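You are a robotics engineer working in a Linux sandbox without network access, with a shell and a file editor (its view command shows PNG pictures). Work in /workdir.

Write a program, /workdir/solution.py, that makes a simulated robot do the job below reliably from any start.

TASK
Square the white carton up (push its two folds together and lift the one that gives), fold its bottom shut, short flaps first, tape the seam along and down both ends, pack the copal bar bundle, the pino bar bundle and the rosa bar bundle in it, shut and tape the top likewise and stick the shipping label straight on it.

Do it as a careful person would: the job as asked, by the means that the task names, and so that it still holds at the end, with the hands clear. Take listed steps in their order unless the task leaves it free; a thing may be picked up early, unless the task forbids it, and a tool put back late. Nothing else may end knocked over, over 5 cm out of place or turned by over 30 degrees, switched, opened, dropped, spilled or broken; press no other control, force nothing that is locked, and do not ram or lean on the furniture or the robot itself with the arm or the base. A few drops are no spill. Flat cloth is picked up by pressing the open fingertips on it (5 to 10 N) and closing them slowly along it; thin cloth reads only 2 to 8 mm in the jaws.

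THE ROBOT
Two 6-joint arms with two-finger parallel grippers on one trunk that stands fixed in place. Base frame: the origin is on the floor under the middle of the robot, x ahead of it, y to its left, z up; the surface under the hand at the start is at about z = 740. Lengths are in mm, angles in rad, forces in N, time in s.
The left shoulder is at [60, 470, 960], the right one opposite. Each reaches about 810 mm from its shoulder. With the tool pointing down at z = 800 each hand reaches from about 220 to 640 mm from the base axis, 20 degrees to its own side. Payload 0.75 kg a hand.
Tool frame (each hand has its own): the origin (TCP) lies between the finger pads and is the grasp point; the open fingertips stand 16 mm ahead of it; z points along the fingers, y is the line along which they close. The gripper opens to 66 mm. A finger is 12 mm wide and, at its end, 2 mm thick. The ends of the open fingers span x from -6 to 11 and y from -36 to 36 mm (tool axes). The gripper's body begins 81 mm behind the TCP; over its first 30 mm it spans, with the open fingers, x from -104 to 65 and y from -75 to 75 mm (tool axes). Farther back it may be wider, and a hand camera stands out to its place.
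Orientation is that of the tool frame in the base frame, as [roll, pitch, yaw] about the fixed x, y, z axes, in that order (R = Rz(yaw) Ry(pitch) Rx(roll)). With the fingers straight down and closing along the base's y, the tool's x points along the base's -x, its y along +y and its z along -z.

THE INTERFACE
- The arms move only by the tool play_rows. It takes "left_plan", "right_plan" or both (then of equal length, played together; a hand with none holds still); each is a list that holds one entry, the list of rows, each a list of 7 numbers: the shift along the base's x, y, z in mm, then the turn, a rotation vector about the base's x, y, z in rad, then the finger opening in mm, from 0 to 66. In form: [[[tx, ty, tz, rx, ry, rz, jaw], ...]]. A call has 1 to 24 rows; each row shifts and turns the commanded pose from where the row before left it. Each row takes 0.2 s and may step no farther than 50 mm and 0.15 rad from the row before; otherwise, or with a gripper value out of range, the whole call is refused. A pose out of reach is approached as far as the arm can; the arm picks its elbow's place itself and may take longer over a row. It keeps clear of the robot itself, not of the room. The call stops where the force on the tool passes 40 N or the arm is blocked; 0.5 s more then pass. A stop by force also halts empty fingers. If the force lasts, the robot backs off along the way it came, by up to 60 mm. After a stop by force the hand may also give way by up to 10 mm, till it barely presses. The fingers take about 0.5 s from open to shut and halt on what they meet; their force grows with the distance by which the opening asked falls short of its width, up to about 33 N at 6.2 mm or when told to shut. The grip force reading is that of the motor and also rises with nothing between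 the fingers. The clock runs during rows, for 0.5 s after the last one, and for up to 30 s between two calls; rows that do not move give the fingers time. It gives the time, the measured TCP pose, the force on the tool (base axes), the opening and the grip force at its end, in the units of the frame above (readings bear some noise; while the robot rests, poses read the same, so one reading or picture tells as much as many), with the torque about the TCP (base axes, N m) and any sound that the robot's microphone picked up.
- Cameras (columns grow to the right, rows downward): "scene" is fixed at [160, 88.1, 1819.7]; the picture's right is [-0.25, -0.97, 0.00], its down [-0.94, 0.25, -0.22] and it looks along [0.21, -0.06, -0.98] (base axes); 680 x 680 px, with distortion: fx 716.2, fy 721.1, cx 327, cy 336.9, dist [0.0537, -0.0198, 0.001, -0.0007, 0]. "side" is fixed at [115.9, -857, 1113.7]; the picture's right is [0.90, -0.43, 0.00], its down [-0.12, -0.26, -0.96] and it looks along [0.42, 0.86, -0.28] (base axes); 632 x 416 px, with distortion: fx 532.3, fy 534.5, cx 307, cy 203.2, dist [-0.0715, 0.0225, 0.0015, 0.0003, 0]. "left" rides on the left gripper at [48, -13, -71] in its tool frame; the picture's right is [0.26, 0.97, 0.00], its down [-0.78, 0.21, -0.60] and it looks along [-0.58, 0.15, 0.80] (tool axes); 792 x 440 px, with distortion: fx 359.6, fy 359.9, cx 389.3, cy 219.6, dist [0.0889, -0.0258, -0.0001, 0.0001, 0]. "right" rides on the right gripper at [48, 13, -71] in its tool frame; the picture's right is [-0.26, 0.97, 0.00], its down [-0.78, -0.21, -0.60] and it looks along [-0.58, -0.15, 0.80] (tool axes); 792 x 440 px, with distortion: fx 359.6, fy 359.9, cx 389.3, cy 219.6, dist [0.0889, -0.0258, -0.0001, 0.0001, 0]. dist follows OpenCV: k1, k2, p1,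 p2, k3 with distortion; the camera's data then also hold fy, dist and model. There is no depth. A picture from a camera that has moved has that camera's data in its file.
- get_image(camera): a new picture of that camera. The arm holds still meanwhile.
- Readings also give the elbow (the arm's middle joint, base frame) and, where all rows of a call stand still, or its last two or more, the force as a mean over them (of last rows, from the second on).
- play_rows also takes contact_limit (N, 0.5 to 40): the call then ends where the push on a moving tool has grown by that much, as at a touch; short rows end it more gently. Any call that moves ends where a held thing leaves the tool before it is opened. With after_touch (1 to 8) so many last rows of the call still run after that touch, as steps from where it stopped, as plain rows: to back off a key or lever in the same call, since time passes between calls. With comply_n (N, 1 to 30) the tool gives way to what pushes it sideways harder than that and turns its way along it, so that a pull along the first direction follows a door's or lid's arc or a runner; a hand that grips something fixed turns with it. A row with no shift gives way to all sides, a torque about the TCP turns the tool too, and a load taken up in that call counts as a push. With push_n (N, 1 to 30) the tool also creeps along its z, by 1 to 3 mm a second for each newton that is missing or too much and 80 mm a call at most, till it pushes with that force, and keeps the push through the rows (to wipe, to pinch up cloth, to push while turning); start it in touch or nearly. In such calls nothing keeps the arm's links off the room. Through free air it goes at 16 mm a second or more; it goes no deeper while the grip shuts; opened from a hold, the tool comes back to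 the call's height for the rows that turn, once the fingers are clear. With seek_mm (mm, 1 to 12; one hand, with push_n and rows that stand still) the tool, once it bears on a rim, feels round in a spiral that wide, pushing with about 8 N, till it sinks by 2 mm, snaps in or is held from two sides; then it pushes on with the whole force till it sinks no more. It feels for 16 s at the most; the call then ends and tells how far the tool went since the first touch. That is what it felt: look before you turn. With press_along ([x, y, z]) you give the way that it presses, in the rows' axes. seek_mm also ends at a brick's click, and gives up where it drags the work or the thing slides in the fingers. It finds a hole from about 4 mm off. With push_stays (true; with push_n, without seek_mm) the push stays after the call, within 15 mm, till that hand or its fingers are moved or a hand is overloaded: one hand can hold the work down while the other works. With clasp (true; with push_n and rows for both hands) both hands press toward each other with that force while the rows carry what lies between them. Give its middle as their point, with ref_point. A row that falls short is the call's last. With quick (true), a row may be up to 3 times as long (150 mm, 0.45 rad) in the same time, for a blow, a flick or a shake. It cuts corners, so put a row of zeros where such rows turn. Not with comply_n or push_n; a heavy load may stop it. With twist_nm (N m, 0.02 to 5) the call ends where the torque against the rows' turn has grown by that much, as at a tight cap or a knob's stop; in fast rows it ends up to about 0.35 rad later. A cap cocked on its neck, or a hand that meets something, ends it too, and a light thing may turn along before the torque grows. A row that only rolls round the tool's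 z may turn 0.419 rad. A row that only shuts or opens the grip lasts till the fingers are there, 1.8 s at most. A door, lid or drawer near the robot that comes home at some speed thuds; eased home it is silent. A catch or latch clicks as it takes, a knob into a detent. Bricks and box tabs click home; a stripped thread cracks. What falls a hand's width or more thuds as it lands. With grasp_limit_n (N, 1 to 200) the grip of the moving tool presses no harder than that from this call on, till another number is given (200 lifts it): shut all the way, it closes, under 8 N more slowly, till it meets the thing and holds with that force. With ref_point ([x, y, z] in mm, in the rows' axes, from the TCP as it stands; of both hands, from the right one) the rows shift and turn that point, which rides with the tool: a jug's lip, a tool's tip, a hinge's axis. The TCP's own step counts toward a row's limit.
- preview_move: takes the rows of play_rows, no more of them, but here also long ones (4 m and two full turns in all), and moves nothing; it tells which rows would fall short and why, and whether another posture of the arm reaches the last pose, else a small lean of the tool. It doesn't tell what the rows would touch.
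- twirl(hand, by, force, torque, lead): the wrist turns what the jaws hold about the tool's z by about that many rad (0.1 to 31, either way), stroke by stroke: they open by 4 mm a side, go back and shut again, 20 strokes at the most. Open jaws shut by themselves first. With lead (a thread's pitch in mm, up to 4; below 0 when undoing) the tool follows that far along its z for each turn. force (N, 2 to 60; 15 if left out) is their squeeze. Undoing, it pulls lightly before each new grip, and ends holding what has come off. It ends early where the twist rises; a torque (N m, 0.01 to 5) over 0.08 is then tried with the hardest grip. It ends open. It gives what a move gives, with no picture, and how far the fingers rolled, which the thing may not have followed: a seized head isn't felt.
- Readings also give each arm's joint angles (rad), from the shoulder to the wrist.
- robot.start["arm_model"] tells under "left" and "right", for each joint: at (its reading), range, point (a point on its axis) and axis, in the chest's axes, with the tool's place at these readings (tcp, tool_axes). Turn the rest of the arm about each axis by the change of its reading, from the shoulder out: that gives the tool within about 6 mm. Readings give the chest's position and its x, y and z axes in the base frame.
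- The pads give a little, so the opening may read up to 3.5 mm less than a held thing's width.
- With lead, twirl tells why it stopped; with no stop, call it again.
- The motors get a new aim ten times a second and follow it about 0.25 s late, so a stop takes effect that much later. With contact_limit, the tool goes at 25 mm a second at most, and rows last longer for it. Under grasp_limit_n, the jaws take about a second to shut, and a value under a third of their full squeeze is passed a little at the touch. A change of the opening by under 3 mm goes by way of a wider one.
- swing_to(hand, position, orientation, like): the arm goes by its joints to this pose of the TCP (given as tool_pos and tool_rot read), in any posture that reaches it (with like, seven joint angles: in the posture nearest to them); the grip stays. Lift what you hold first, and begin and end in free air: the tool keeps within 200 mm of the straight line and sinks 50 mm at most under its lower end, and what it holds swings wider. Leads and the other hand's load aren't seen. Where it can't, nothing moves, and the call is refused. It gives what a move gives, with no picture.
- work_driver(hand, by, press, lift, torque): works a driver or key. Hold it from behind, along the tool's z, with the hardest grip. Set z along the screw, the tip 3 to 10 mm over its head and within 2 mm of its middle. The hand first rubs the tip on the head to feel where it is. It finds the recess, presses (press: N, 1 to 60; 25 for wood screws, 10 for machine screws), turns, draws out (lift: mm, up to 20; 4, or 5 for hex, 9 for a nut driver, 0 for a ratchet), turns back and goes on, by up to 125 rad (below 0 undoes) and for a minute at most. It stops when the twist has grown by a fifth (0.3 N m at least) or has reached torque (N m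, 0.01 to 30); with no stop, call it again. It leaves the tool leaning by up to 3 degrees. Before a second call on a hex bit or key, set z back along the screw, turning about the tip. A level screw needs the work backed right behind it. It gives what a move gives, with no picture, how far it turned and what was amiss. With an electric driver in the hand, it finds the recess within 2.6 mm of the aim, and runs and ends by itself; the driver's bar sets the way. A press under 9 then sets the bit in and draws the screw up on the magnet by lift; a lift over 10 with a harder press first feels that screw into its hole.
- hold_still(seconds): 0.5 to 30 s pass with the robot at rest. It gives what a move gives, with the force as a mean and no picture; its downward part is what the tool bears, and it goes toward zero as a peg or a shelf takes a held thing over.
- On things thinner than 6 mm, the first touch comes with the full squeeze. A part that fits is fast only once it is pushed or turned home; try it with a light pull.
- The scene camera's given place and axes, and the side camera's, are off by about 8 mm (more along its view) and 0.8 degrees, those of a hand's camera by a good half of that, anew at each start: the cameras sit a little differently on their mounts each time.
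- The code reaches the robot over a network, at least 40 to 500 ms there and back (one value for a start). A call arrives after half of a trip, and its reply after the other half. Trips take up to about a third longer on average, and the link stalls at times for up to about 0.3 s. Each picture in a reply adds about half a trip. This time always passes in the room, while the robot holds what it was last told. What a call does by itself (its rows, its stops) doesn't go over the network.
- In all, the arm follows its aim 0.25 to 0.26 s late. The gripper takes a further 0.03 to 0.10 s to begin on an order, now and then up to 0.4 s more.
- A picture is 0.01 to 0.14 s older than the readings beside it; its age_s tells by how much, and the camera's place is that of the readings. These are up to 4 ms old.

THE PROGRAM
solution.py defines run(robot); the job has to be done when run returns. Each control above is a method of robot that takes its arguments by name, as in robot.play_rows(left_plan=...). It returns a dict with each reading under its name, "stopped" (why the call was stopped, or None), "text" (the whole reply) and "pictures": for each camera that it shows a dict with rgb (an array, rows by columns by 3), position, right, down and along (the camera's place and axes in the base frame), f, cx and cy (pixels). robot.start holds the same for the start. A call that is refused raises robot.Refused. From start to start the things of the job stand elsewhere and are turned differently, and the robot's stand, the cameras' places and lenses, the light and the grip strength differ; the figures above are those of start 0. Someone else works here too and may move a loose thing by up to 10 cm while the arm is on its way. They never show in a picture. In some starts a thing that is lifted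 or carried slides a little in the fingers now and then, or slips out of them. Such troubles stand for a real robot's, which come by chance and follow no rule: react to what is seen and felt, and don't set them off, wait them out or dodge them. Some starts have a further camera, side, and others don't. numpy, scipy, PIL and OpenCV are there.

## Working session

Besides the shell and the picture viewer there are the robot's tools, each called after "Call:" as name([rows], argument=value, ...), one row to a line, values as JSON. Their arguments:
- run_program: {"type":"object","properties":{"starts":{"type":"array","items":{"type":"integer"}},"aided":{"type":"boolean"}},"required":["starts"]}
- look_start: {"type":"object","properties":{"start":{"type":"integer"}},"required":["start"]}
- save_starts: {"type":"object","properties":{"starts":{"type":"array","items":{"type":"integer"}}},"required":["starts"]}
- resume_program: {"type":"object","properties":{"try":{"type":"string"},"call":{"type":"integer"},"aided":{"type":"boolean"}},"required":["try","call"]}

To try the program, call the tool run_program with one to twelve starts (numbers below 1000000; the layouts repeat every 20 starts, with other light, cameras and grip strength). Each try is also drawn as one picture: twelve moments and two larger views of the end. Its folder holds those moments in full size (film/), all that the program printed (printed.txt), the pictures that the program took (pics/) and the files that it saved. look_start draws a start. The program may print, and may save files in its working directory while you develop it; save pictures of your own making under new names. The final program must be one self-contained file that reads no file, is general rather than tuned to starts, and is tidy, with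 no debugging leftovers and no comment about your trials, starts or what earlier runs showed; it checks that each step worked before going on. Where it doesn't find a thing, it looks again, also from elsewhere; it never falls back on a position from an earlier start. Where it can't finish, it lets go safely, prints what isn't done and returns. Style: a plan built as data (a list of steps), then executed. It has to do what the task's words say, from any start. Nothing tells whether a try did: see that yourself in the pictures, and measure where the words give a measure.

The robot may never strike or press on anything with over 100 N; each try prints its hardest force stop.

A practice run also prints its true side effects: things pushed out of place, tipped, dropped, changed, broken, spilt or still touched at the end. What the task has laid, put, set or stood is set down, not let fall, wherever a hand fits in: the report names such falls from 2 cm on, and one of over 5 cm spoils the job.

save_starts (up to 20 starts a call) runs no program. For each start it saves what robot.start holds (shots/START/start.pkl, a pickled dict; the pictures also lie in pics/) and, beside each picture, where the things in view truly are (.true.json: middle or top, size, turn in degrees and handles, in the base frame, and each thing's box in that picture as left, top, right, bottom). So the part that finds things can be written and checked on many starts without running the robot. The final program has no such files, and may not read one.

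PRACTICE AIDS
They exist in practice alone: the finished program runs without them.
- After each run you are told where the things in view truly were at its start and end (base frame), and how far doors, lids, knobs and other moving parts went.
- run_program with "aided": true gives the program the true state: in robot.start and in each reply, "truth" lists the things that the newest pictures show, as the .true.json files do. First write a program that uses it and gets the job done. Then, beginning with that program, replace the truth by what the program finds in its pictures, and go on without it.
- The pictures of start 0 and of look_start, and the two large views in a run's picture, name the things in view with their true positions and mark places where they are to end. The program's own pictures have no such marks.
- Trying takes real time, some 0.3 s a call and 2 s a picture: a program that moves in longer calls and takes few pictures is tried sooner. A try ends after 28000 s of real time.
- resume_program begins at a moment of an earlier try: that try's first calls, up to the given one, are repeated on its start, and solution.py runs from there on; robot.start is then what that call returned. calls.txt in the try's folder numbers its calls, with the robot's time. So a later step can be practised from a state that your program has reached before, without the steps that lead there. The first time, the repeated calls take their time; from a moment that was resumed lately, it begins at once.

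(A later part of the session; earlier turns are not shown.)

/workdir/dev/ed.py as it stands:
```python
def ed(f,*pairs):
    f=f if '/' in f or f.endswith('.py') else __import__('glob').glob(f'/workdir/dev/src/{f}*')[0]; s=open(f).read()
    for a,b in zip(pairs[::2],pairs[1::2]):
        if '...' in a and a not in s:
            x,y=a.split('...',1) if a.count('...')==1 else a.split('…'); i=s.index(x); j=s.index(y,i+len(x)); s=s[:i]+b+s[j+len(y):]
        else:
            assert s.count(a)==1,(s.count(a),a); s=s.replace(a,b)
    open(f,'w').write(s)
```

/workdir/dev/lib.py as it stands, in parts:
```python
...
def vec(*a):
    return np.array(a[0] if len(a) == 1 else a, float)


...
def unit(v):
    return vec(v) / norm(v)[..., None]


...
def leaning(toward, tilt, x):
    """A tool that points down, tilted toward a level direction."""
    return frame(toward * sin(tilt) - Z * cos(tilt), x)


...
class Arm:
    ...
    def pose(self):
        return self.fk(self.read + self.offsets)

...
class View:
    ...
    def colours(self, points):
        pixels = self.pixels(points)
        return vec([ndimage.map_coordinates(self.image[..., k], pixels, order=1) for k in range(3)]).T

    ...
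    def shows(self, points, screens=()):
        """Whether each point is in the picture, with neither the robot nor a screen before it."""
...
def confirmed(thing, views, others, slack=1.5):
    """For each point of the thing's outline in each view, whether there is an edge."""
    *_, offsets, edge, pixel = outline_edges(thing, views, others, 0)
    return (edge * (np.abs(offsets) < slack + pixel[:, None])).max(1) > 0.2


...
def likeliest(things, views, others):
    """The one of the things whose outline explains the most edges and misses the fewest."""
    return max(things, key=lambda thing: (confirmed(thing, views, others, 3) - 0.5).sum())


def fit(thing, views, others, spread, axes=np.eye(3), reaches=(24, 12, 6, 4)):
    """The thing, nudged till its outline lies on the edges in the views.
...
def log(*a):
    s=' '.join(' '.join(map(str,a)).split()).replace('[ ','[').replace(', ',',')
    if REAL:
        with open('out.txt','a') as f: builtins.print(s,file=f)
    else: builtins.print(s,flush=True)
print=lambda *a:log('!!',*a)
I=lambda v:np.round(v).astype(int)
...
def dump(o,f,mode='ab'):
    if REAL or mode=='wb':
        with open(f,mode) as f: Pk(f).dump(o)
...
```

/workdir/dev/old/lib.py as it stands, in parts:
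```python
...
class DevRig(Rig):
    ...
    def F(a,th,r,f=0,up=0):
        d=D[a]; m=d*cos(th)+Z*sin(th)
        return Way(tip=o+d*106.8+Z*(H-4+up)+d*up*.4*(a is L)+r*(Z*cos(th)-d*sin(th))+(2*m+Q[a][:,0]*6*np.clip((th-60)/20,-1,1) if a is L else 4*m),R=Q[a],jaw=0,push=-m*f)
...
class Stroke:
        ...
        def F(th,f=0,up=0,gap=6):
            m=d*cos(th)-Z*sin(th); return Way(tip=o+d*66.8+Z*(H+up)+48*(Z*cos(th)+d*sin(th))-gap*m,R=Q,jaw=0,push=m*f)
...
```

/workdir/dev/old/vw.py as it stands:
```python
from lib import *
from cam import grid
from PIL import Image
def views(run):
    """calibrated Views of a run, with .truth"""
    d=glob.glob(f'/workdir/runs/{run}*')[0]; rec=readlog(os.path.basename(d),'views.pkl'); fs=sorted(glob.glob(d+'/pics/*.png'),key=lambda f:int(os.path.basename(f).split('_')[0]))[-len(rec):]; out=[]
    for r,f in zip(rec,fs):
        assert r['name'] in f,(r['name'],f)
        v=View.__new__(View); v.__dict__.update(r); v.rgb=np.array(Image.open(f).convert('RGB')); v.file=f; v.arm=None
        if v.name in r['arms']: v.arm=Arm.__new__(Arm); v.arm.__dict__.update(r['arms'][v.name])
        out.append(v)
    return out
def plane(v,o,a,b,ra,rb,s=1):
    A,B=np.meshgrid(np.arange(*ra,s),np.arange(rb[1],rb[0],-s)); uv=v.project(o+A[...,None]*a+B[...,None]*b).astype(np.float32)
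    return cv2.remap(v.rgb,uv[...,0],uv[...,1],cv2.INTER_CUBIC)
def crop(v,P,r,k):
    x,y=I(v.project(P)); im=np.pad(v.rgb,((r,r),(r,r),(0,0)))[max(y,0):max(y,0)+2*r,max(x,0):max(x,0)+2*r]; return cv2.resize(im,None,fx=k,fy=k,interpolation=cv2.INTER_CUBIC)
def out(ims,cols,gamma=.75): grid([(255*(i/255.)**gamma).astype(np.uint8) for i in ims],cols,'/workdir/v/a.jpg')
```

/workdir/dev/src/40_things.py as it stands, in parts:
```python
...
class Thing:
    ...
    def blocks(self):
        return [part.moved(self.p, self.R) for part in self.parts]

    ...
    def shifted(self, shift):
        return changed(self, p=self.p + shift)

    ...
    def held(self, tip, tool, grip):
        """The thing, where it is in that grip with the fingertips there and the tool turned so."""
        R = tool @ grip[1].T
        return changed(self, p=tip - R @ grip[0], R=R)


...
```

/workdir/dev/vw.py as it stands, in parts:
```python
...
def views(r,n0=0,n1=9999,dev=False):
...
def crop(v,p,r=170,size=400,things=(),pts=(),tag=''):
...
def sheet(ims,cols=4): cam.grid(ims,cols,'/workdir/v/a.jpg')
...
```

```bash
cd /workdir/dev; export OMP_NUM_THREADS=1; python3 - <<'E'
from ed import ed
ed('65','''(131, -11, 68, 0, 0, 30), (116, -11, 68, -8, 0, 25), (116, -35, 68, -8, -2, 25)),''','''(131, -12, 68, 0, 0, 30), (116, -12, 68, -10, 0, 25), (127, -16, 68, 0, 0, 30),   # off the wall's rim again
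           (124, -23, 68, 0, 0, 30), (116, -23, 68, -10, 0, 25), (116, -36, 68, -10, -2, 25)),''')
E
./vw.py 076_82 307 307 076_82 328 328 076_80 393 393 076_80 356 356 n=pino c=left r=130 s=380 z=10 o=t; cp ../v/a.jpg ../v/b.jpg; sed -n '/^=21 pack #296/,/^=21 pack #316/p' ../runs/076_start82/out.txt | cut -c1-160;  sed -n '/^=23 pack #351/,/^=24/p' ../runs/076_start80/out.txt | cut -c1-160; head -8 ../runs/076_start82/out.txt; python3 - <<'E'
from vw import *
ims=[]
for r,n in(('076_82',307),('076_82',302),('076_80',393),('076_80',356)):
    for v in views(r,n-1,n+1):
        if v.name=='left': ims.append(cv2.resize(v.rgb,(660,367)))
sheet(ims,2)
E
```

```text
=21 pack #296 676s [362 -70 -68] k90 z50 o87 f[-48 0 -48 7]
see pino #301 [286 138 0] s[8] moved[2 2 0] err[1 3 -1 0]
grip pino #307 meant[20 0 14]/20.0/-0.0/t0 seen[-1 0 15]/22.0/-0.0/t0 true[22 5 12]/20.0/-0.0/t0 s[8] w33.3
!! Could not pack the pino bundle: the pino bundle has moved.
see carton #316 [363 -68 -69] k90 z50 o87 f[-45 -1 -46 8] s[8] moved[1 0 1] err[1 2 0 0 0 3 -1 2 0]
=21 pack #316 712s
=23 pack #351 628s [339 -59 -65] k90 z50 o87 f[-48 0 -47 6]
see rosa #356 [352 309 84] s[8] moved[-2 1 0] err[-1 -1 0 1]
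#358 play_rows | l [361 330 769] F[2 -1 6] w6 | r [322 -504 1045] F[0 -1 0] w66
!! Could not pack the rosa bundle: a move was cut short (stopped in row 9 (left hand): the force on the tool passed its limit at 42 N (the readings are from aft
see carton #369 [338 -58 -65] k89 z51 o87 f[-44 0 -45 8] s[8] moved[-2 3 0] err[-1 1 1 0 0 4 0 2 2]
=23 pack #369 654s
see rosa #376 [339 259 -96] s[5,8] moved[-14 -51 0] err[-1 -2 0 1]
see rosa #381 [339 262 -97] s[9] moved[0 3 -1] err[-1 1 1 0]
grip rosa #387 meant[0 0 14]/10.0/0.0/t0 seen[-2 0 14]/11.7/0.0/t0 true[-1 -1 15]/10.0/0.0/t0 s[8] w33.0
grip rosa #393 meant[0 0 14]/10.0/0.0/t0 seen[28 0 16]/12.3/0.0/t-0 true[-2 -1 15]/10.0/0.0/t-0 s[5] w33.0
!! Could not pack the rosa bundle: the left hand cannot reach there.
see carton #406 [338 -57 -65] k89 z51 o87 f[-43 2 -45 9] s[8] moved[0 0 0] err[-1 2 1 0 0 4 2 2 2]
=23 pack #406 712s
see rosa #412 [338 263 -96] s[9] moved[0 1 1] err[0 2 1 0]
grip rosa #418 meant[0 0 14]/10.0/0.0/t0 seen[-3 0 15]/11.7/-0.0/t-0 true[-4 -2 16]/10.0/-0.0/t-0 s[7] w33.0
grip rosa #424 meant[0 0 14]/10.0/0.0/t0 seen[-2 0 15]/11.8/0.0/t0 true[-4 -1 15]/10.0/0.0/t0 s[4] w33.0
see carton #430 [339 -60 -65] k89 z49 o89 f[-44 1 -45 9] s[9] moved[1 -3 0] err[0 -1 -1 0 2 3 1 2 3]
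=24 return_gun #430 744s
=0 calibrate #0 0s [399 -104 -87]
=1 survey #32 64s
survey z1.9 front 188.0
=2 make_room #35 64s [393 -112 -88]
=3 make_room #35 64s
=4 make_room #35 64s
see copal #38 [285 84 0] s[8] moved[0 0 0] err[0 1 -1 -1]
choose lay [300 335 0] m5 27sTraceback (most recent call last):
  File "/workdir/dev/./vw.py", line 34, in <module>
    ims.append(crop(v,t.p+Z*float(opt.get('z',30)),float(opt.get('r',170)),int(opt.get('s',380)),[dict(t=t,b=v.things[name])[k] for k in opt.get('o','')],tag=r))
                                                                                                             ~~~~~~~~^^^^^^
KeyError: 'pino'
```

View /workdir/v/a.jpg

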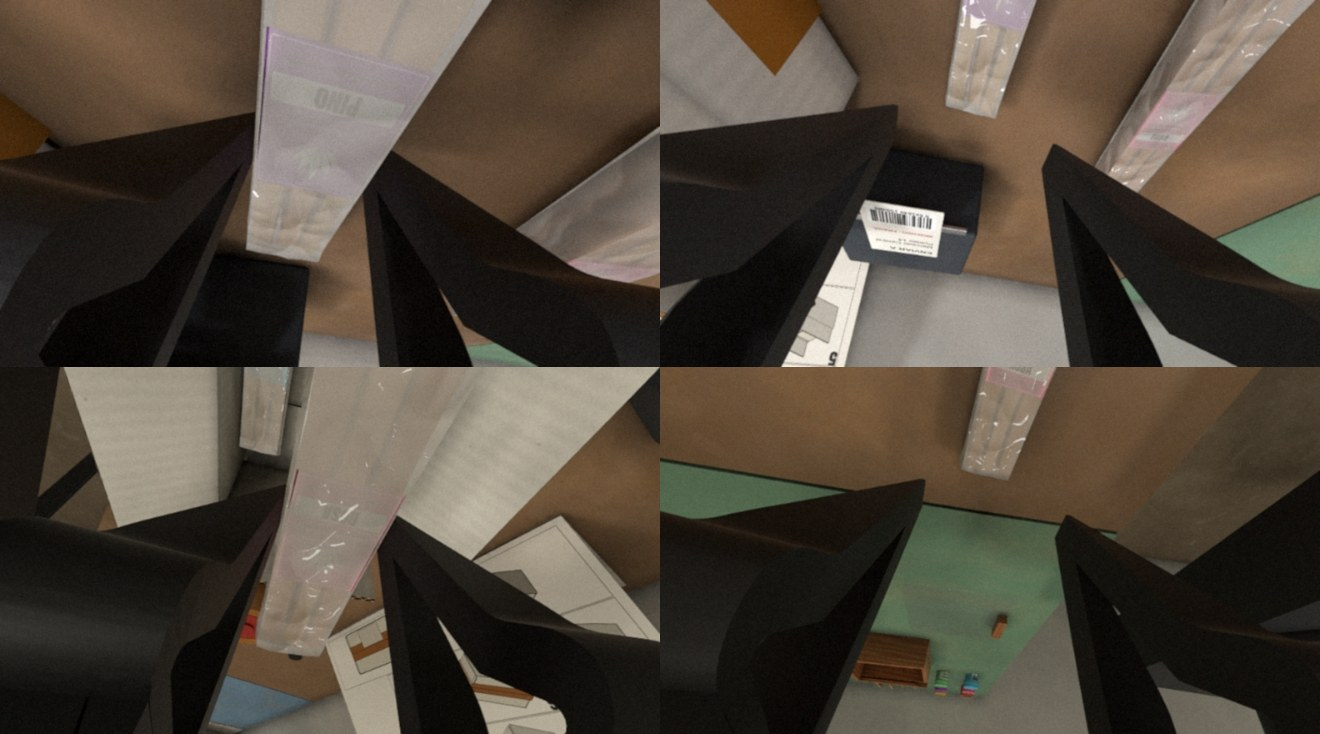

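```bash
cd /workdir/dev; export OMP_NUM_THREADS=1; cat src/05_shapes.py | sed -n 1,63p; sed -n '/^class View/,/^def /p' src/20_cam.py; grep -n "PAINTS" -A14 src/20_cam.py | head -24
```

```text
class Block:
    """A cuboid: its middle, its half sizes, the colours that it shows and its axes."""

    def __init__(self, p, half, paints="", R=np.eye(3)):
        self.p, self.half, self.paints, self.R = vec(p), vec(half), paints, R

    def moved(self, p, R):
        return type(self)(p + R @ self.p, self.half, self.paints, R @ self.R)

    def excess(self, local):
        return np.abs(local) - self.half

    def distance(self, points):
        d = self.excess((points - self.p) @ self.R)
        return norm(np.maximum(d, 0)) + np.minimum(largest(d), 0)

    def points(self, step=1000):
        """A grid of points that fills the block; at the least, its corners."""
        lines = [np.linspace(-h, h, int(2 * h / step) + 2) if h > 2 else 0 for h in self.half]
        return self.p + np.stack(np.meshgrid(*lines), -1).reshape(-1, 3) @ self.R.T

    def depth(self, eye, rays):
        """How far each ray from the eye goes till it meets the block."""
        start, rays = (eye - self.p) @ self.R, rays @ self.R + 1e-9
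        a, b = (-self.half - start) / rays, (self.half - start) / rays
        near, far = largest(np.minimum(a, b)), -largest(-np.maximum(a, b))
        return np.where((near < far) & (near > 0), near, np.inf)

    def outline(self, eye, step=9):
        """Points on the outline, each with its direction; all in the block's own axes."""
        found = []
        for i, j, k in (0, 1, 2), (1, 2, 0), (2, 0, 1):
            for a, b in itertools.product((1, -1), repeat=2):
                if (a * eye[j] > self.half[j]) != (b * eye[k] > self.half[k]):
                    for t in spaced(self.half[i], step):
                        row = [0] * 6
                        row[i], row[j], row[k], row[3 + i] = t, a * self.half[j], b * self.half[k], 1
                        found.append(row)
        return found


class Drum(Block):
    """A cylinder about its z axis."""

    def excess(self, local):
        return np.stack([norm(local[..., :2]), np.abs(local[..., 2])], -1) - self.half[1:]

    def outline(self, eye, step=7):
        found, (radius, half) = [], self.half[1:]
        for side in 1, -1:
            for out in map(heading, spaced(180, np.degrees(step / radius))):
                if (out @ eye > radius) != (side * eye[2] > half):
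                    found.append([*(out * radius + Z * side * half), -out[1], out[0], 0])
            out = heading(yaw_of(eye) + side * np.degrees(np.arccos(min(radius / norm(eye[:2]), 1))))
            if norm(eye[:2]) > radius:
                found += [[*(out * radius + Z * t), *Z] for t in spaced(half, step)]
        return found


def spaced(half, step):
    return np.linspace(-half, half, int(2 * half / step) + 2)[1:-1]


class View:
    """A picture, the place from which it was taken and how the arms then stood."""

    def __init__(self, name, picture, arms, origin):
        self.name = name
        self.arm = next((arm for arm in arms if arm.name == name), None)
        self.postures = {arm: (arm.read, arm.width) for arm in arms}
        self.rgb = np.ascontiguousarray(picture["rgb"], np.uint8)
        self.K = vec([picture["f"], 0, picture["cx"]],
                     [0, picture.get("fy", picture["f"]), picture["cy"]], [0, 0, 1])
        self.dist = vec(picture.get("dist", [0] * 5))
        self.p = origin + picture["position"]
        self.R = frame(picture["along"], picture["right"])
        self.mount = self.p, self.R
        if self.arm:
            self.read = self.arm.read
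            p, R = self.arm.fk(self.read)
            self.mount = R.T @ (self.p - p), R.T @ self.R

    def correct(self, error):
        """Apply the camera's mounting error and its arm's joint offsets."""
        self.p, self.R = self.mount[0] + error[:3], spin(error[3:]) @ self.mount[1]
        if self.arm:
            p, R = self.arm.fk(self.read + self.arm.offsets)
            self.p, self.R = p + R @ self.p, R @ self.R
        return self

    def bearings(self, pixels):
        n = cv2.undistortPoints(vec(pixels).reshape(-1, 1, 2), self.K, self.dist)[:, 0]
        return unit(np.c_[n, np.ones(len(n))])

    def project(self, points):
        c = (points - self.p) @ self.R
        depth = np.maximum(c[..., 2], 1e-3)
        x, y = c[..., 0] / depth, c[..., 1] / depth
        k1, k2, p1, p2, k3 = self.dist
        r2 = np.minimum(x * x + y * y, 2.5)
        s = 1 + r2 * (k1 + r2 * (k2 + r2 * k3)) + 2 * np.clip(p1 * y + p2 * x, -0.1, 0.1)
        return np.stack([x * s + p2 * r2, y * s + p1 * r2], -1) * self.K.diagonal()[:2] + self.K[:2, 2]

    def develop(self, white):
        """Name the colour of each pixel."""
        self.image = cv2.GaussianBlur(np.minimum(self.rgb / white, 255 / white.max()), (0, 0), 0.8) + 0.01
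        shade = np.dstack([0.13 * np.log(self.image[..., 0]), self.image[..., 1:] / self.image[..., :1]])
        self.paints = np.argmin([norm(shade - (0.13 * np.log(r), g, b)) for r, g, b in PAINTS.values()], 0)
        return self

    def arm_depth(self):
        """How far off an arm is in the way, for each square of 8 pixels."""
        rows, columns = np.mgrid[4:self.rgb.shape[0] + 4:8, 4:self.rgb.shape[1] + 4:8]
        rays = self.bearings(np.dstack([columns, rows])) @ self.R.T
        body = np.concatenate([whole_arm(arm, *posture) for arm, posture in self.postures.items()])
        offset, radius = body[:, :3] - self.p, body[:, 3] + 0.012 * norm(body[:, :3] - self.p)
        along = rays @ offset.T
        hit = (along > 0) & (norm(offset) > radius + 8) & (norm(offset) ** 2 - along**2 < radius**2)
        return np.where(hit, along, np.inf).min(1).reshape(rows.shape)

    def pixels(self, points):
        return np.clip(self.project(points), 0, vec(self.rgb.shape[1::-1]) - 1).T[::-1]

    def colours(self, points):
        pixels = self.pixels(points)
        return vec([ndimage.map_coordinates(self.image[..., k], pixels, order=1) for k in range(3)]).T

    def painted(self, points, paints):
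        """Whether the picture shows each point in one of the named colours."""
        row, column = np.rint(self.pixels(points)).astype(int)
        return np.isin(list(PAINTS), paints.split())[self.paints[row, column]].T

    def shows(self, points, screens=()):
        """Whether each point is in the picture, with neither the robot nor a screen before it."""
        row, column = self.pixels(points).astype(int)
        height, width, _ = self.rgb.shape
        depth, rays = norm(points - self.p), unit(points - self.p)
        seen = ((row > 3) & (row < height - 4) & (column > 3) & (column < width - 4)).T
        seen &= (rays @ self.R[:, 2] > 0.5) & (self.arm_depth[row // 8, column // 8].T > depth)
        for block in (STAND, *screens):
            seen[seen] = block.depth(self.p, rays[seen]) > depth[seen]
        return seen


def features(view):
3:PAINTS = {   # red, green over red and blue over red, where white card is (1, 1, 1)
4-    "card": (0.8, 1, 1), "bench": (0.52, 0.81, 0.65), "wrap": (0.68, 0.915, 0.85),
5-    "copal": (0.78, 1.08, 1.13), "pino": (0.8, 0.95, 1.035), "rosa": (0.83, 0.9, 0.945),
6-    "slate": (0.3, 1.07, 1.17), "black": (0.2, 1, 1.02), "red": (0.6, 0.4, 0.36),
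7-    "tape": (0.55, 0.65, 0.33), "green": (0.5, 1.35, 1.15), "blue": (0.55, 1.2, 1.55),
8-    "floor": (0.24, 0.89, 0.74)}
9-
10-
11-class View:
12-    """A picture, the place from which it was taken and how the arms then stood."""
13-
14-    def __init__(self, name, picture, arms, origin):
15-        self.name = name
16-        self.arm = next((arm for arm in arms if arm.name == name), None)
17-        self.postures = {arm: (arm.read, arm.width) for arm in arms}
--
55:        self.paints = np.argmin([norm(shade - (0.13 * np.log(r), g, b)) for r, g, b in PAINTS.values()], 0)
56-        return self
57-
58-    @functools.cached_property
59-    def arm_depth(self):
60-        """How far off an arm is in the way, for each square of 8 pixels."""
61-        rows, columns = np.mgrid[4:self.rgb.shape[0] + 4:8, 4:self.rgb.shape[1] + 4:8]
62-        rays = self.bearings(np.dstack([columns, rows])) @ self.R.T
```

```bash
cd /workdir/dev; export OMP_NUM_THREADS=1; ./mk.py >/dev/null; cat > gb.py <<'E'
from vw import *
import re
def cases(runs):
  for d in sorted(sum((glob.glob(f'/workdir/runs/{r}*') for r in runs),[])):
    for m in re.finditer(r'^grip (copal|pino|rosa) #(\d+) meant\[(-?\d+) \d+ \d+\]/([\d.]+)\S* seen(.*?) true\[(-?\d+) (-?\d+) (-?\d+)',open(d+'/out.txt').read(),re.M):
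        yield os.path.basename(d),m[1],int(m[2]),int(m[3]),float(m[4]),m[5],vec([int(m[k]) for k in(6,7,8)])
def load(c):
    r,name,n,al,lean,seen,true=c; V=[v for v in views(r,n-2,n,True)]; arm=V[-1].arm; arm.read=V[-1].read
    grip=vec(al,0,13.5),leaning(X,lean,-X); th=V[-1].things[name].held(arm.tip,arm.pose[1],grip); others=[b for k,t in V[-1].things.items() if k!=name for b in t.blocks()]
    return V,arm,th,others
if __name__=='__main__':
  ims=[]
  for c in cases(['076','074','071']):
    s=c[5]; e=99 if s=='-' else int(s[1:].split()[0])-c[6][0]
    if abs(e)>7 or abs(c[6][0]-c[3])>9:
        V,arm,th,others=load(c); o=[]; F=[]
        for sl in (0,30,-30,60,-60):
            f=fit(th.shifted(th.R[:,0]*sl),V,others,(8,0,3,0,6),th.R); F.append(f); o.append(f'{I(f.grip(arm.tip,arm.pose[1])[0])[0]}:'+'+'.join(f'{k.sum()}/{len(k)}' for v in V for k in [confirmed(f,[v],others,3)]))
        log(*c,*o)
        if abs(e)>7 and len(ims)<8: ims.append(crop(V[-1],arm.tip+30*unit((arm.tip-V[-1].p)*[1,1,0]),60,340,[F[0],likeliest(F,V,others)],tag=c[0]))
  sheet(ims,4); log(len(list(cases(['076','074','071']))))
E
python3 gb.py | cut -c1-220
```

```text
071_start51 copal 385 20 28.0 [-5 0 14]/29.3/-0.0/t0 [22. 2. 13.] 18:0/0+0/0+20/20 -5:0/0+0/0+23/23 51:0/8+0/0+13/16 -39:0/6+0/0+19/27 80:0/14+0/0+11/14
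071_start59 rosa 384 20 28.0 [5 0 16]/27.9/0.0/t-0 [16. 2. 13.] 17:15/15+21/24+17/18 5:18/18+22/22+18/19 47:6/15+18/31+9/14 -42:14/29+9/11+14/23 79:1/10+21/40+10/13
071_start67 pino 348 0 20.0 [-42 0 11]/23.3/0.0/t-0 [0. 3. 13.] 1:13/19+8/24+17/17 -42:17/29+6/14+18/22 24:5/14+13/29+13/14 -49:15/30+6/12+19/23 61:1/15+14/37+9/11
071_start67 rosa 378 0 10.0 - [1. 1. 11.] -2:6/13+10/22+14/18 -21:9/17+6/19+18/20 29:0/4+12/30+10/14 -52:10/25+4/10+13/23 64:1/1+16/38+7/11
076_start80 rosa 393 0 10.0 [28 0 16]/12.3/0.0/t-0 [-2. -1. 15.] -1:0/0+0/0+15/19 -30:0/0+0/0+15/22 28:0/0+0/0+14/16 -60:0/2+0/0+15/28 59:0/0+0/0+8/12
076_start82 copal 284 20 28.0 [14 0 16]/29.2/-0.0/t-0 [24. 4. 14.] 14:0/0+8/8+19/19 -7:0/3+6/10+21/21 50:0/0+9/9+12/14 -37:0/11+0/0+15/22 80:0/1+9/9+9/12
076_start82 pino 307 20 20.0 [-1 0 15]/22.0/-0.0/t0 [22. 5. 12.] 17:0/0+12/12+18/18 -1:0/0+12/12+20/20 48:0/1+11/11+12/14 -32:0/5+8/10+15/22 78:0/0+10/11+9/12
076_start82 pino 328 20 20.0 [-2 0 15]/22.4/0.0/t-0 [22. 5. 11.] 18:1/1+11/12+18/18 -2:0/0+11/11+20/20 47:1/1+11/11+11/13 -32:0/5+8/10+15/22 78:0/0+11/12+9/12
076_start82 pino 349 20 20.0 [-2 0 15]/22.5/-0.0/t-0 [22. 5. 11.] 14:0/0+11/11+17/17 -2:0/0+11/11+20/20 48:0/0+11/11+13/14 -39:0/7+3/8+15/24 79:0/1+12/12+9/12
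076_start85 rosa 390 20 28.0 [14 0 12]/29.2/-0.0/t0 [22. -1. 12.] 14:13/15+25/30+17/18 -13:9/21+25/32+16/22 38:7/18+22/28+12/16 -31:8/25+25/35+18/25 82:1/11+12/26+8/12
286
```

View /workdir/v/a.jpg

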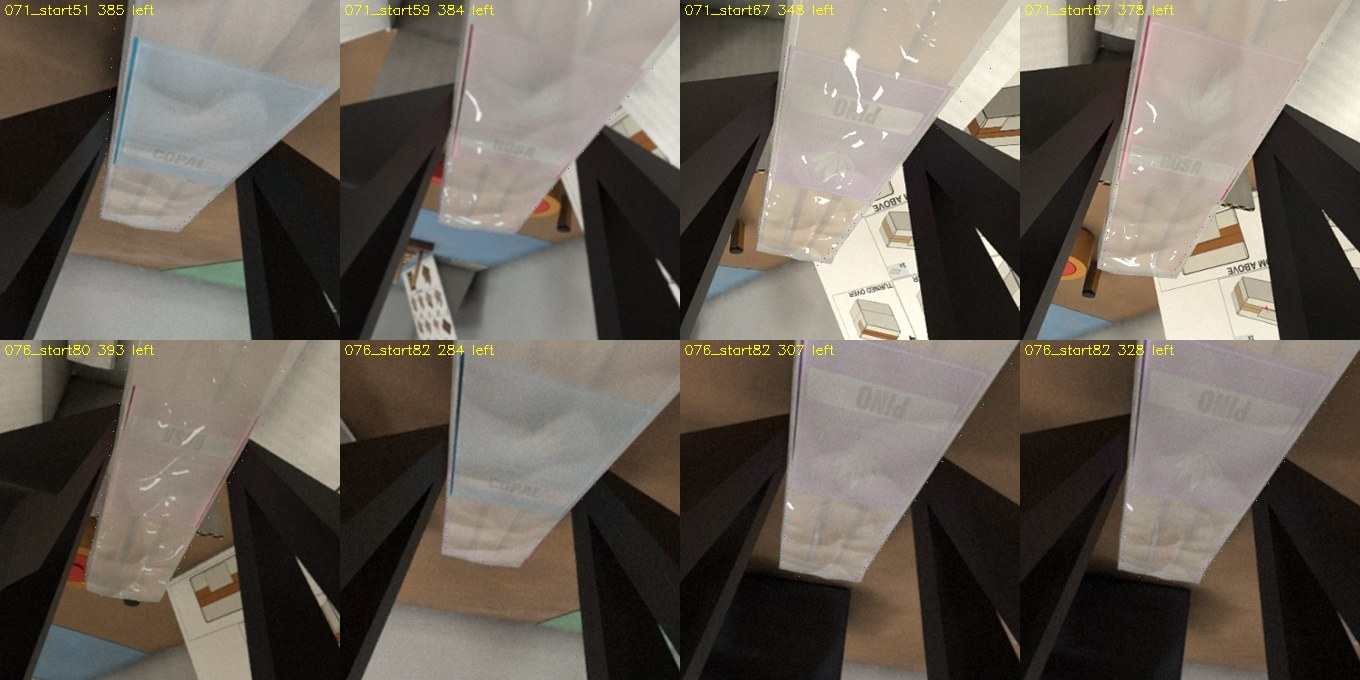

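```bash
cd /workdir/dev; export OMP_NUM_THREADS=1; cat > t.py <<'E'
from gb import *
from multiprocessing import Pool
S=np.arange(-90,91)
def h(c):
    V,arm,th,others=load(c); v=V[-1]; P=th.p+vec([[(s,y,23) for y in(-10,-5,0,5,10)] for s in S])@th.R.T
    col=v.colours(P); f=fit(th,V,others,(2,0,3,0,6),th.R)
    return c,col,v.shows(P),f.grip(arm.tip,arm.pose[1])[0]
R=Pool(2).map(h,list(cases(['076','074','071'])),8); pickle.dump(R,open('/tmp/band.pkl','wb'))
E
time python3 t.py; cat > t2.py <<'E'
import pickle,numpy as np,cv2
R=pickle.load(open('/tmp/band.pkl','rb')); R.sort(key=lambda r:(r[0][1],r[0][3]))
A=np.array([np.clip((np.median(col[...,2]/col[...,1],1)-0.8)*640,0,255)*(0.5+0.5*sh.all(1)) for c,col,sh,_ in R])
B=np.array([np.median(col,1)[:,::-1]*255 for c,col,sh,_ in R])
cv2.imwrite('/workdir/v/a.jpg',cv2.resize(np.hstack([np.dstack([A]*3),B]),None,fx=3,fy=2.5,interpolation=0))
E
python3 t2.py
```

```text
real	0m52.894s
user	1m35.088s
sys	0m7.536s
[ WARN:0@0.044] global loadsave.cpp:1063 imwrite_ Unsupported depth image for selected encoder is fallbacked to CV_8U.
```

View /workdir/v/a.jpg

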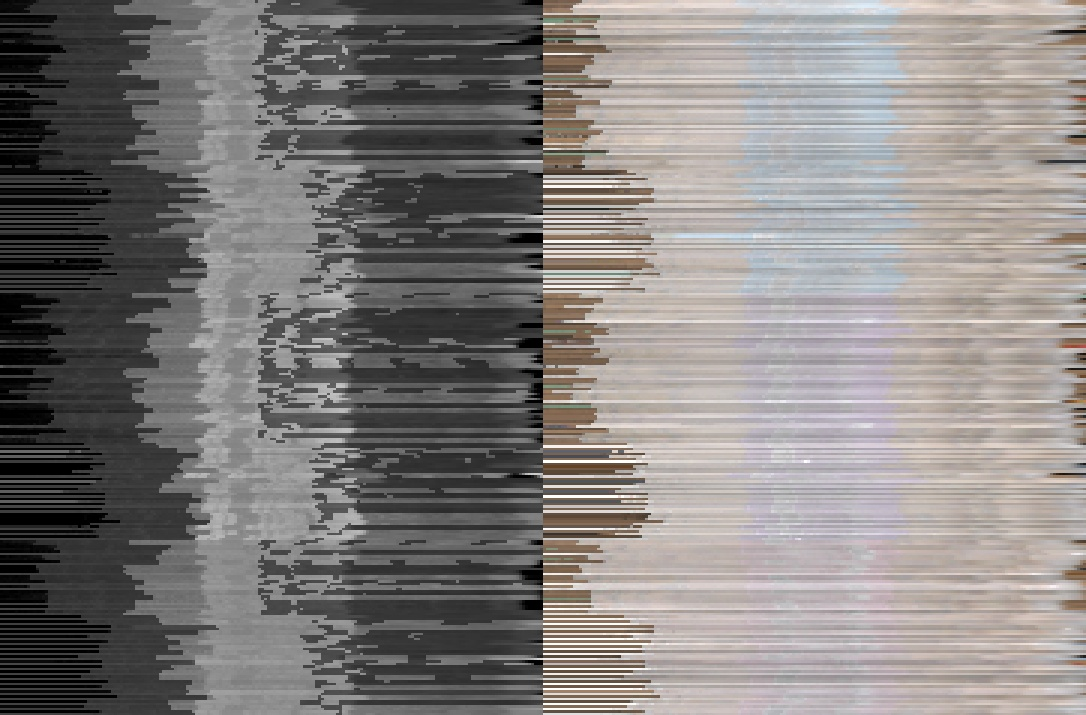

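```bash
cd /workdir/dev; cat > t2.py <<'E'
import pickle,numpy as np
np.set_printoptions(precision=2,suppress=True,linewidth=200)
R=pickle.load(open('/tmp/band.pkl','rb'))
for k in (np.repeat([-1,1,0,1,-1],[10,10,31,10,10])/20,np.repeat([-1,20/51,-1],[10,51,10])/20):
    o=[]
    for c,col,sh,f in R:
        t=np.median(col[...,2]/col[...,1],1); s=np.correlate(t,k); i=s.argmax(); off=i-len(s)//2; far=np.abs(np.arange(len(s))-i)>15
        o.append((c[3]-off-c[6][0],off,s.max(),s[far].max()/s.max(),c[6][0]-c[3],f[2]-c[6][2],c[6][2]-13.5,c[4]))
    o=np.array(o); print(np.percentile(o,[0,2,50,98,100],0)); print(o.std(0),[o[o[:,7]==l,0].mean() for l in(10,20,28)])
E
python3 t2.py; grep -h "^grip [cpr]" ../runs/06*/out.txt ../runs/07*/out.txt | python3 -c "
import sys,re
for l in sys.stdin:
    m=re.search(r'meant\[(-?\d+) (\d+) (\d+).*true\[(-?\d+) (-?\d+) (-?\d+)',l)
    if m and (abs(int(m[1])-int(m[4]))>7 or abs(int(m[3])-int(m[6]))>4): print(l.strip()[:130])"
```

```text
[[-60.   -55.     0.02   0.09  -7.    -4.52  -5.5   10.  ]
 [-56.   -52.     0.03   0.13  -5.    -2.07  -3.8   10.  ]
 [ -1.     1.     0.07   0.6    0.     0.49  -0.5   20.  ]
 [ 53.    55.     0.11   0.98   5.     3.95   2.8   28.  ]
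 [ 57.    55.     0.19   1.     8.     5.15   5.5   28.  ]]
[21.6  21.63  0.02  0.27  2.41  1.47  1.73  7.37] [np.float64(-0.9393939393939394), np.float64(3.9529411764705884), np.float64(17.652173913043477)]
[[-60.   -55.     0.02   0.12  -7.    -4.52  -5.5   10.  ]
 [-53.6  -55.     0.03   0.2   -5.    -2.07  -3.8   10.  ]
 [ -1.     1.     0.07   0.63   0.     0.49  -0.5   20.  ]
 [ 56.3   55.     0.1    0.97   5.     3.95   2.8   28.  ]
 [ 59.    55.     0.19   1.     8.     5.15   5.5   28.  ]]
[22.81 22.92  0.02  0.21  2.41  1.47  1.73  7.37] [np.float64(4.393939393939394), np.float64(10.717647058823529), np.float64(15.594202898550725)]
grip copal #73 meant[0 0 14]/28.0 seen[6 0 20]/30.3 true[7 1 21]/28.0 s[8] w33.0
grip copal #73 meant[0 0 14]/28.0/0.0 seen[5 0 19]/31.3/-0.0 true[7 1 19]/28.0/-0.0 s[7] w33.0
grip pino #75 meant[-20 0 14]/28.0/0.0 seen[-25 0 19]/28.7/0.0 true[-25 0 19]/28.0/0.0 s[8] w33.1
grip pino #341 meant[0 0 14]/10.0/-0.0 seen[-2 0 21]/10.7/-0.0 true[0 1 19]/10.0/-0.0 s[6] w33.2
grip rosa #367 meant[0 0 14]/10.0/0.0 seen[-1 0 20]/10.6/0.0 true[0 -1 20]/10.0/0.0 s[6] w33.2
grip copal #342 meant[0 0 14]/10.0/0.0 seen[10 0 19]/15.2/0.0 true[-57 -2 22]/10.0/0.0 s[5] w33.2
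grip copal #324 meant[20 0 14]/20.0/0.0 seen[12 0 18]/20.1/0.0 true[14 -1 19]/20.0/-0.0 s[7] w33.1
grip pino #424 meant[20 0 14]/28.0/0.0 seen[22 0 14]/28.7/-0.0 true[28 2 13]/28.0/-0.0 s[4] w33.0
grip rosa #454 meant[20 0 14]/20.0/-0.0 seen[24 0 16]/22.0/-0.0 true[30 -1 14]/20.0/0.0 s[6] w33.3
grip pino #83 meant[-20 0 14]/28.0/0.0 seen[-24 0 17]/35.9/0.0 true[-25 0 21]/28.0/0.0 s[8] w33.1
grip copal #348 meant[20 0 14]/28.0/0.0 seen[22 0 10]/26.1/-0.0 true[22 -4 8]/28.0/-0.0 s[6] w33.1
grip rosa #401 meant[20 0 14]/28.0/0.0 seen[20 0 10]/28.1/-0.0 true[21 -2 9]/28.0/-0.0 s[7] w33.2
grip pino #358 meant[20 0 14]/28.0/0.0/t0 seen[20 0 15]/28.2/0.0/t0 true[28 0 16]/28.0/0.0/t0 s[5] w33.3
grip rosa #388 meant[20 0 14]/28.0/0.0/t0 seen[27 0 15]/28.9/0.0/t0 true[31 0 14]/28.0/0.0/t0 s[5] w33.0
grip copal #49 meant[20 0 14]/10.0/-0.0/t0 seen[18 0 12]/10.2/0.0/t0 true[19 2 9]/10.0/0.0/t0 s[8] w32.9
grip copal #340 meant[0 0 14]/10.0/-0.0/t-0 seen[4 0 9]/8.6/-0.0/t0 true[3 -4 9]/10.0/0.0/t0 s[7] w33.3
grip rosa #393 meant[0 0 14]/10.0/-0.0/t0 seen[2 0 10]/6.8/-0.0/t0 true[2 -1 9]/10.0/-0.0/t0 s[6] w33.1
grip copal #374 meant[0 0 14]/10.0/0.0/t0 seen[-1 0 14]/10.8/0.0/t-0 true[3 4 9]/10.0/0.0/t-0 s[6] w33.1
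grip rosa #427 meant[20 0 14]/20.0/-0.0/t0 seen[21 0 12]/19.2/0.0/t-0 true[24 3 9]/20.0/-0.0/t-0 s[7] w33.1
grip pino #361 meant[20 0 14]/20.0/0.0/t0 seen[19 0 11]/20.0/0.0/t0 true[21 -3 8]/20.0/0.0/t0 s[8] w33.1
grip pino #367 meant[20 0 14]/20.0/0.0/t0 seen[19 0 10]/21.1/0.0/t0 true[23 2 8]/20.0/0.0/t0 s[8] w33.1
grip copal #83 meant[0 0 14]/20.0/0.0/t0 seen[5 0 17]/20.0/0.0/t-0 true[8 -3 14]/20.0/0.0/t-0 s[7] w33.1
grip copal #49 meant[20 0 14]/10.0/-0.0/t0 seen[18 0 12]/10.3/-0.0/t0 true[19 2 9]/10.0/-0.0/t0 s[8] w33.3
grip copal #331 meant[20 0 14]/28.0/0.0/t0 seen[19 0 10]/27.7/-0.0/t0 true[18 -4 9]/28.0/0.0/t0 s[7] w33.3
grip copal #101 meant[0 0 14]/28.0/-0.0/t0 seen[0 0 18]/27.8/0.0/t-0 true[4 1 19]/28.0/0.0/t-0 s[7] w33.3
```

```bash
cd /workdir/dev; cat > t2.py <<'E'
import pickle,numpy as np
np.set_printoptions(precision=3,suppress=True,linewidth=200)
R=pickle.load(open('/tmp/band.pkl','rb'))
for w,mode in ((8,0),(12,0),(8,1),(12,1),(12,2)):
    o=[]
    for c,col,sh,f in R:
        r,g,b=np.moveaxis(col,-1,0)
        t=np.median(b/g if mode<2 else {'copal':b/r,'pino':b/g,'rosa':np.sqrt(b*r)/g+b/g/2}[c[1]],1)[20:-20]; rise=np.correlate(t,np.repeat([-1,1],w)/w); a,b=rise[:-50],-rise[50:]
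        s=np.minimum(a,b) if mode==0 else np.sqrt(np.maximum(a,0)*np.maximum(b,0)); i=s.argmax(); off=i-len(s)/2; far=np.abs(np.arange(len(s))-i)>15
        o.append((c[3]-off-c[6][0],off,s.max(),s[far].max(),s[far].max()/s.max()))
    o=np.array(o); print(w,mode); print(np.percentile(o,[0,2,50,98,100],0),o.std(0)[0])
E
python3 t2.py
```

```text
8 0
[[-16.    -23.      0.008   0.001   0.017]
 [ -6.     -7.      0.026   0.002   0.055]
 [ -2.      2.      0.055   0.009   0.178]
 [  3.3     7.      0.089   0.034   0.619]
 [ 22.     13.      0.096   0.049   0.892]] 2.7481116176306615
12 0
[[ -7.    -20.      0.004  -0.001  -0.044]
 [ -6.     -7.3     0.025  -0.001  -0.016]
 [ -2.      1.      0.051   0.008   0.154]
 [  4.      6.      0.081   0.019   0.36 ]
 [ 19.      9.      0.09    0.022   0.79 ]] 2.5756228276412148
8 1
[[ -7.    -38.      0.012   0.001   0.026]
 [ -6.    -29.1     0.03    0.004   0.078]
 [ -2.      2.      0.064   0.014   0.213]
 [ 26.1     6.      0.096   0.057   0.893]
 [ 41.      9.      0.1     0.076   0.994]] 6.253755290230398
12 1
[[ -7.    -34.      0.014   0.      0.   ]
 [ -6.     -8.3     0.031   0.      0.   ]
 [ -2.      1.      0.061   0.011   0.17 ]
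 [  5.3     6.3     0.091   0.041   0.653]
 [ 34.      9.      0.095   0.059   0.973]] 4.315971518915025
12 2
[[ -7.    -34.      0.027   0.      0.   ]
 [ -6.    -12.6     0.031   0.002   0.025]
 [ -2.      1.      0.079   0.015   0.176]
 [ 10.2     6.3     0.17    0.064   0.801]
 [ 34.      9.      0.205   0.101   0.987]] 4.718974178430028
```

```bash
cd /workdir/dev; cat > t2.py <<'E'
import pickle,numpy as np
np.set_printoptions(precision=3,suppress=True,linewidth=200)
R=pickle.load(open('/tmp/band.pkl','rb')); w=12; o=[]
for c,col,sh,f in R:
    r,g,b=np.moveaxis(col,-1,0)
    t=np.median(b/g,1)[20:-20]; rise=np.correlate(t,np.repeat([-1,1],w)/w); a,b=rise[:-50],-rise[50:]
    s=np.minimum(a,b); i=s.argmax(); o.append((round(s.max(),3),c[:5],i-len(s)/2,(100*t[28:116:4]).astype(int),round(r[60:120].mean(),2)))
for x in sorted(o,key=lambda x:x[0])[:9]: print(*x)
E
python3 t2.py
```

```text
0.004 ('071_start52', 'rosa', 427, 20, 20.0) -15.0 [101 101 101 101 102 101 101 100 100 100 100 101 101 101  99 100 101 102  95  95  95  95] 0.7
0.009 ('071_start52', 'rosa', 433, 20, 20.0) -20.0 [101 101 101 101 101 102 101 101 101 101 101 101 100 100  99 100 100 101  96  96  96  97] 0.66
0.016 ('074_start77', 'copal', 49, 20, 10.0) -12.0 [105 105 104 105 106 106 101 101 103 102 103 102 102 102 102 103  98  98  98  98  97  96] 0.76
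0.017 ('074_start77', 'copal', 55, 20, 10.0) -12.0 [104 106 105 105 107 107 101 101 103 102 103 103 102 103 103 103  97  98  98  98  97  97] 0.78
0.023 ('071_start53', 'rosa', 397, 20, 20.0) 2.0 [ 98  99  98  98  98  99 101 101 100 100 100 100 100 100 101 101 102 101  98  98  97  96] 0.82
0.023 ('074_start70', 'rosa', 370, 20, 28.0) 3.0 [ 99  99  99  99  99  99 102 102 101 100 101 101 101 102 101 102 102 102 102  98  98  97] 0.78
0.026 ('074_start70', 'rosa', 364, 20, 28.0) 2.0 [ 97  98  98  98  98 100 101 102 101 100 102 102 102 102 102 102 102 103 103  97  97  96] 0.67
0.026 ('074_start77', 'rosa', 331, 0, 10.0) 2.0 [ 99  99  99 100  99 102 102 102 101 102 102 102 102 101 103 103 103 101  98  98  97  97] 0.86
0.026 ('076_start56', 'rosa', 392, 20, 20.0) 1.0 [ 98  98  98  97  98  99 101 101 100 101 100 101 101 100 100 100 102 101  98  97  97  97] 0.83
```

```bash
cd /workdir/dev; cat > t2.py <<'E'
import pickle,numpy as np
np.set_printoptions(precision=3,suppress=True,linewidth=200)
R=pickle.load(open('/tmp/band.pkl','rb'))
for w,L in ((12,.93),(16,.93),(16,.91),(20,.92)):
    o=[]
    for c,col,sh,f in R:
        r,g,b=np.moveaxis(col,-1,0)
        t=np.median(np.abs(b/g-L)*np.maximum.accumulate(sh),1)[15:-15]; rise=np.correlate(t,np.repeat([-1,1],w)/w); a,b=rise[:-50],-rise[50:]
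        s=np.minimum(a,b); i=s.argmax(); off=i-len(s)/2; far=np.abs(np.arange(len(s))-i)>15
        o.append((c[3]-off-c[6][0],off,s.max(),s[far].max(),s[far].max()/s.max()))
    o=np.array(o); print(w,L); print(np.percentile(o,[0,2,50,98,100],0),o.std(0)[0])
E
python3 t2.py
```

```text
12 0.93
[[-7.    -9.     0.023  0.     0.   ]
 [-6.    -6.3    0.027  0.002  0.029]
 [-2.     1.     0.053  0.007  0.145]
 [ 3.     6.     0.086  0.017  0.347]
 [ 6.     9.     0.1    0.019  0.464]] 2.157237816359694
16 0.93
[[-7.    -9.     0.02  -0.002 -0.052]
 [-6.    -7.     0.028  0.001  0.01 ]
 [-1.     1.     0.053  0.006  0.113]
 [ 5.3    6.3    0.084  0.018  0.425]
 [ 9.     9.     0.094  0.03   0.752]] 2.720380838360078
16 0.91
[[-7.    -9.     0.02   0.     0.   ]
 [-7.    -7.     0.028  0.001  0.021]
 [-1.     1.     0.053  0.006  0.117]
 [ 5.3    6.3    0.089  0.019  0.432]
 [10.     9.     0.099  0.03   0.752]] 2.864421795170272
20 0.92
[[ -9.    -14.      0.028   0.      0.   ]
 [ -6.     -8.      0.03    0.003   0.069]
 [ -1.      1.      0.056   0.013   0.227]
 [  8.      6.      0.087   0.029   0.583]
 [ 11.      9.      0.093   0.039   0.677]] 3.4351896808161113
```

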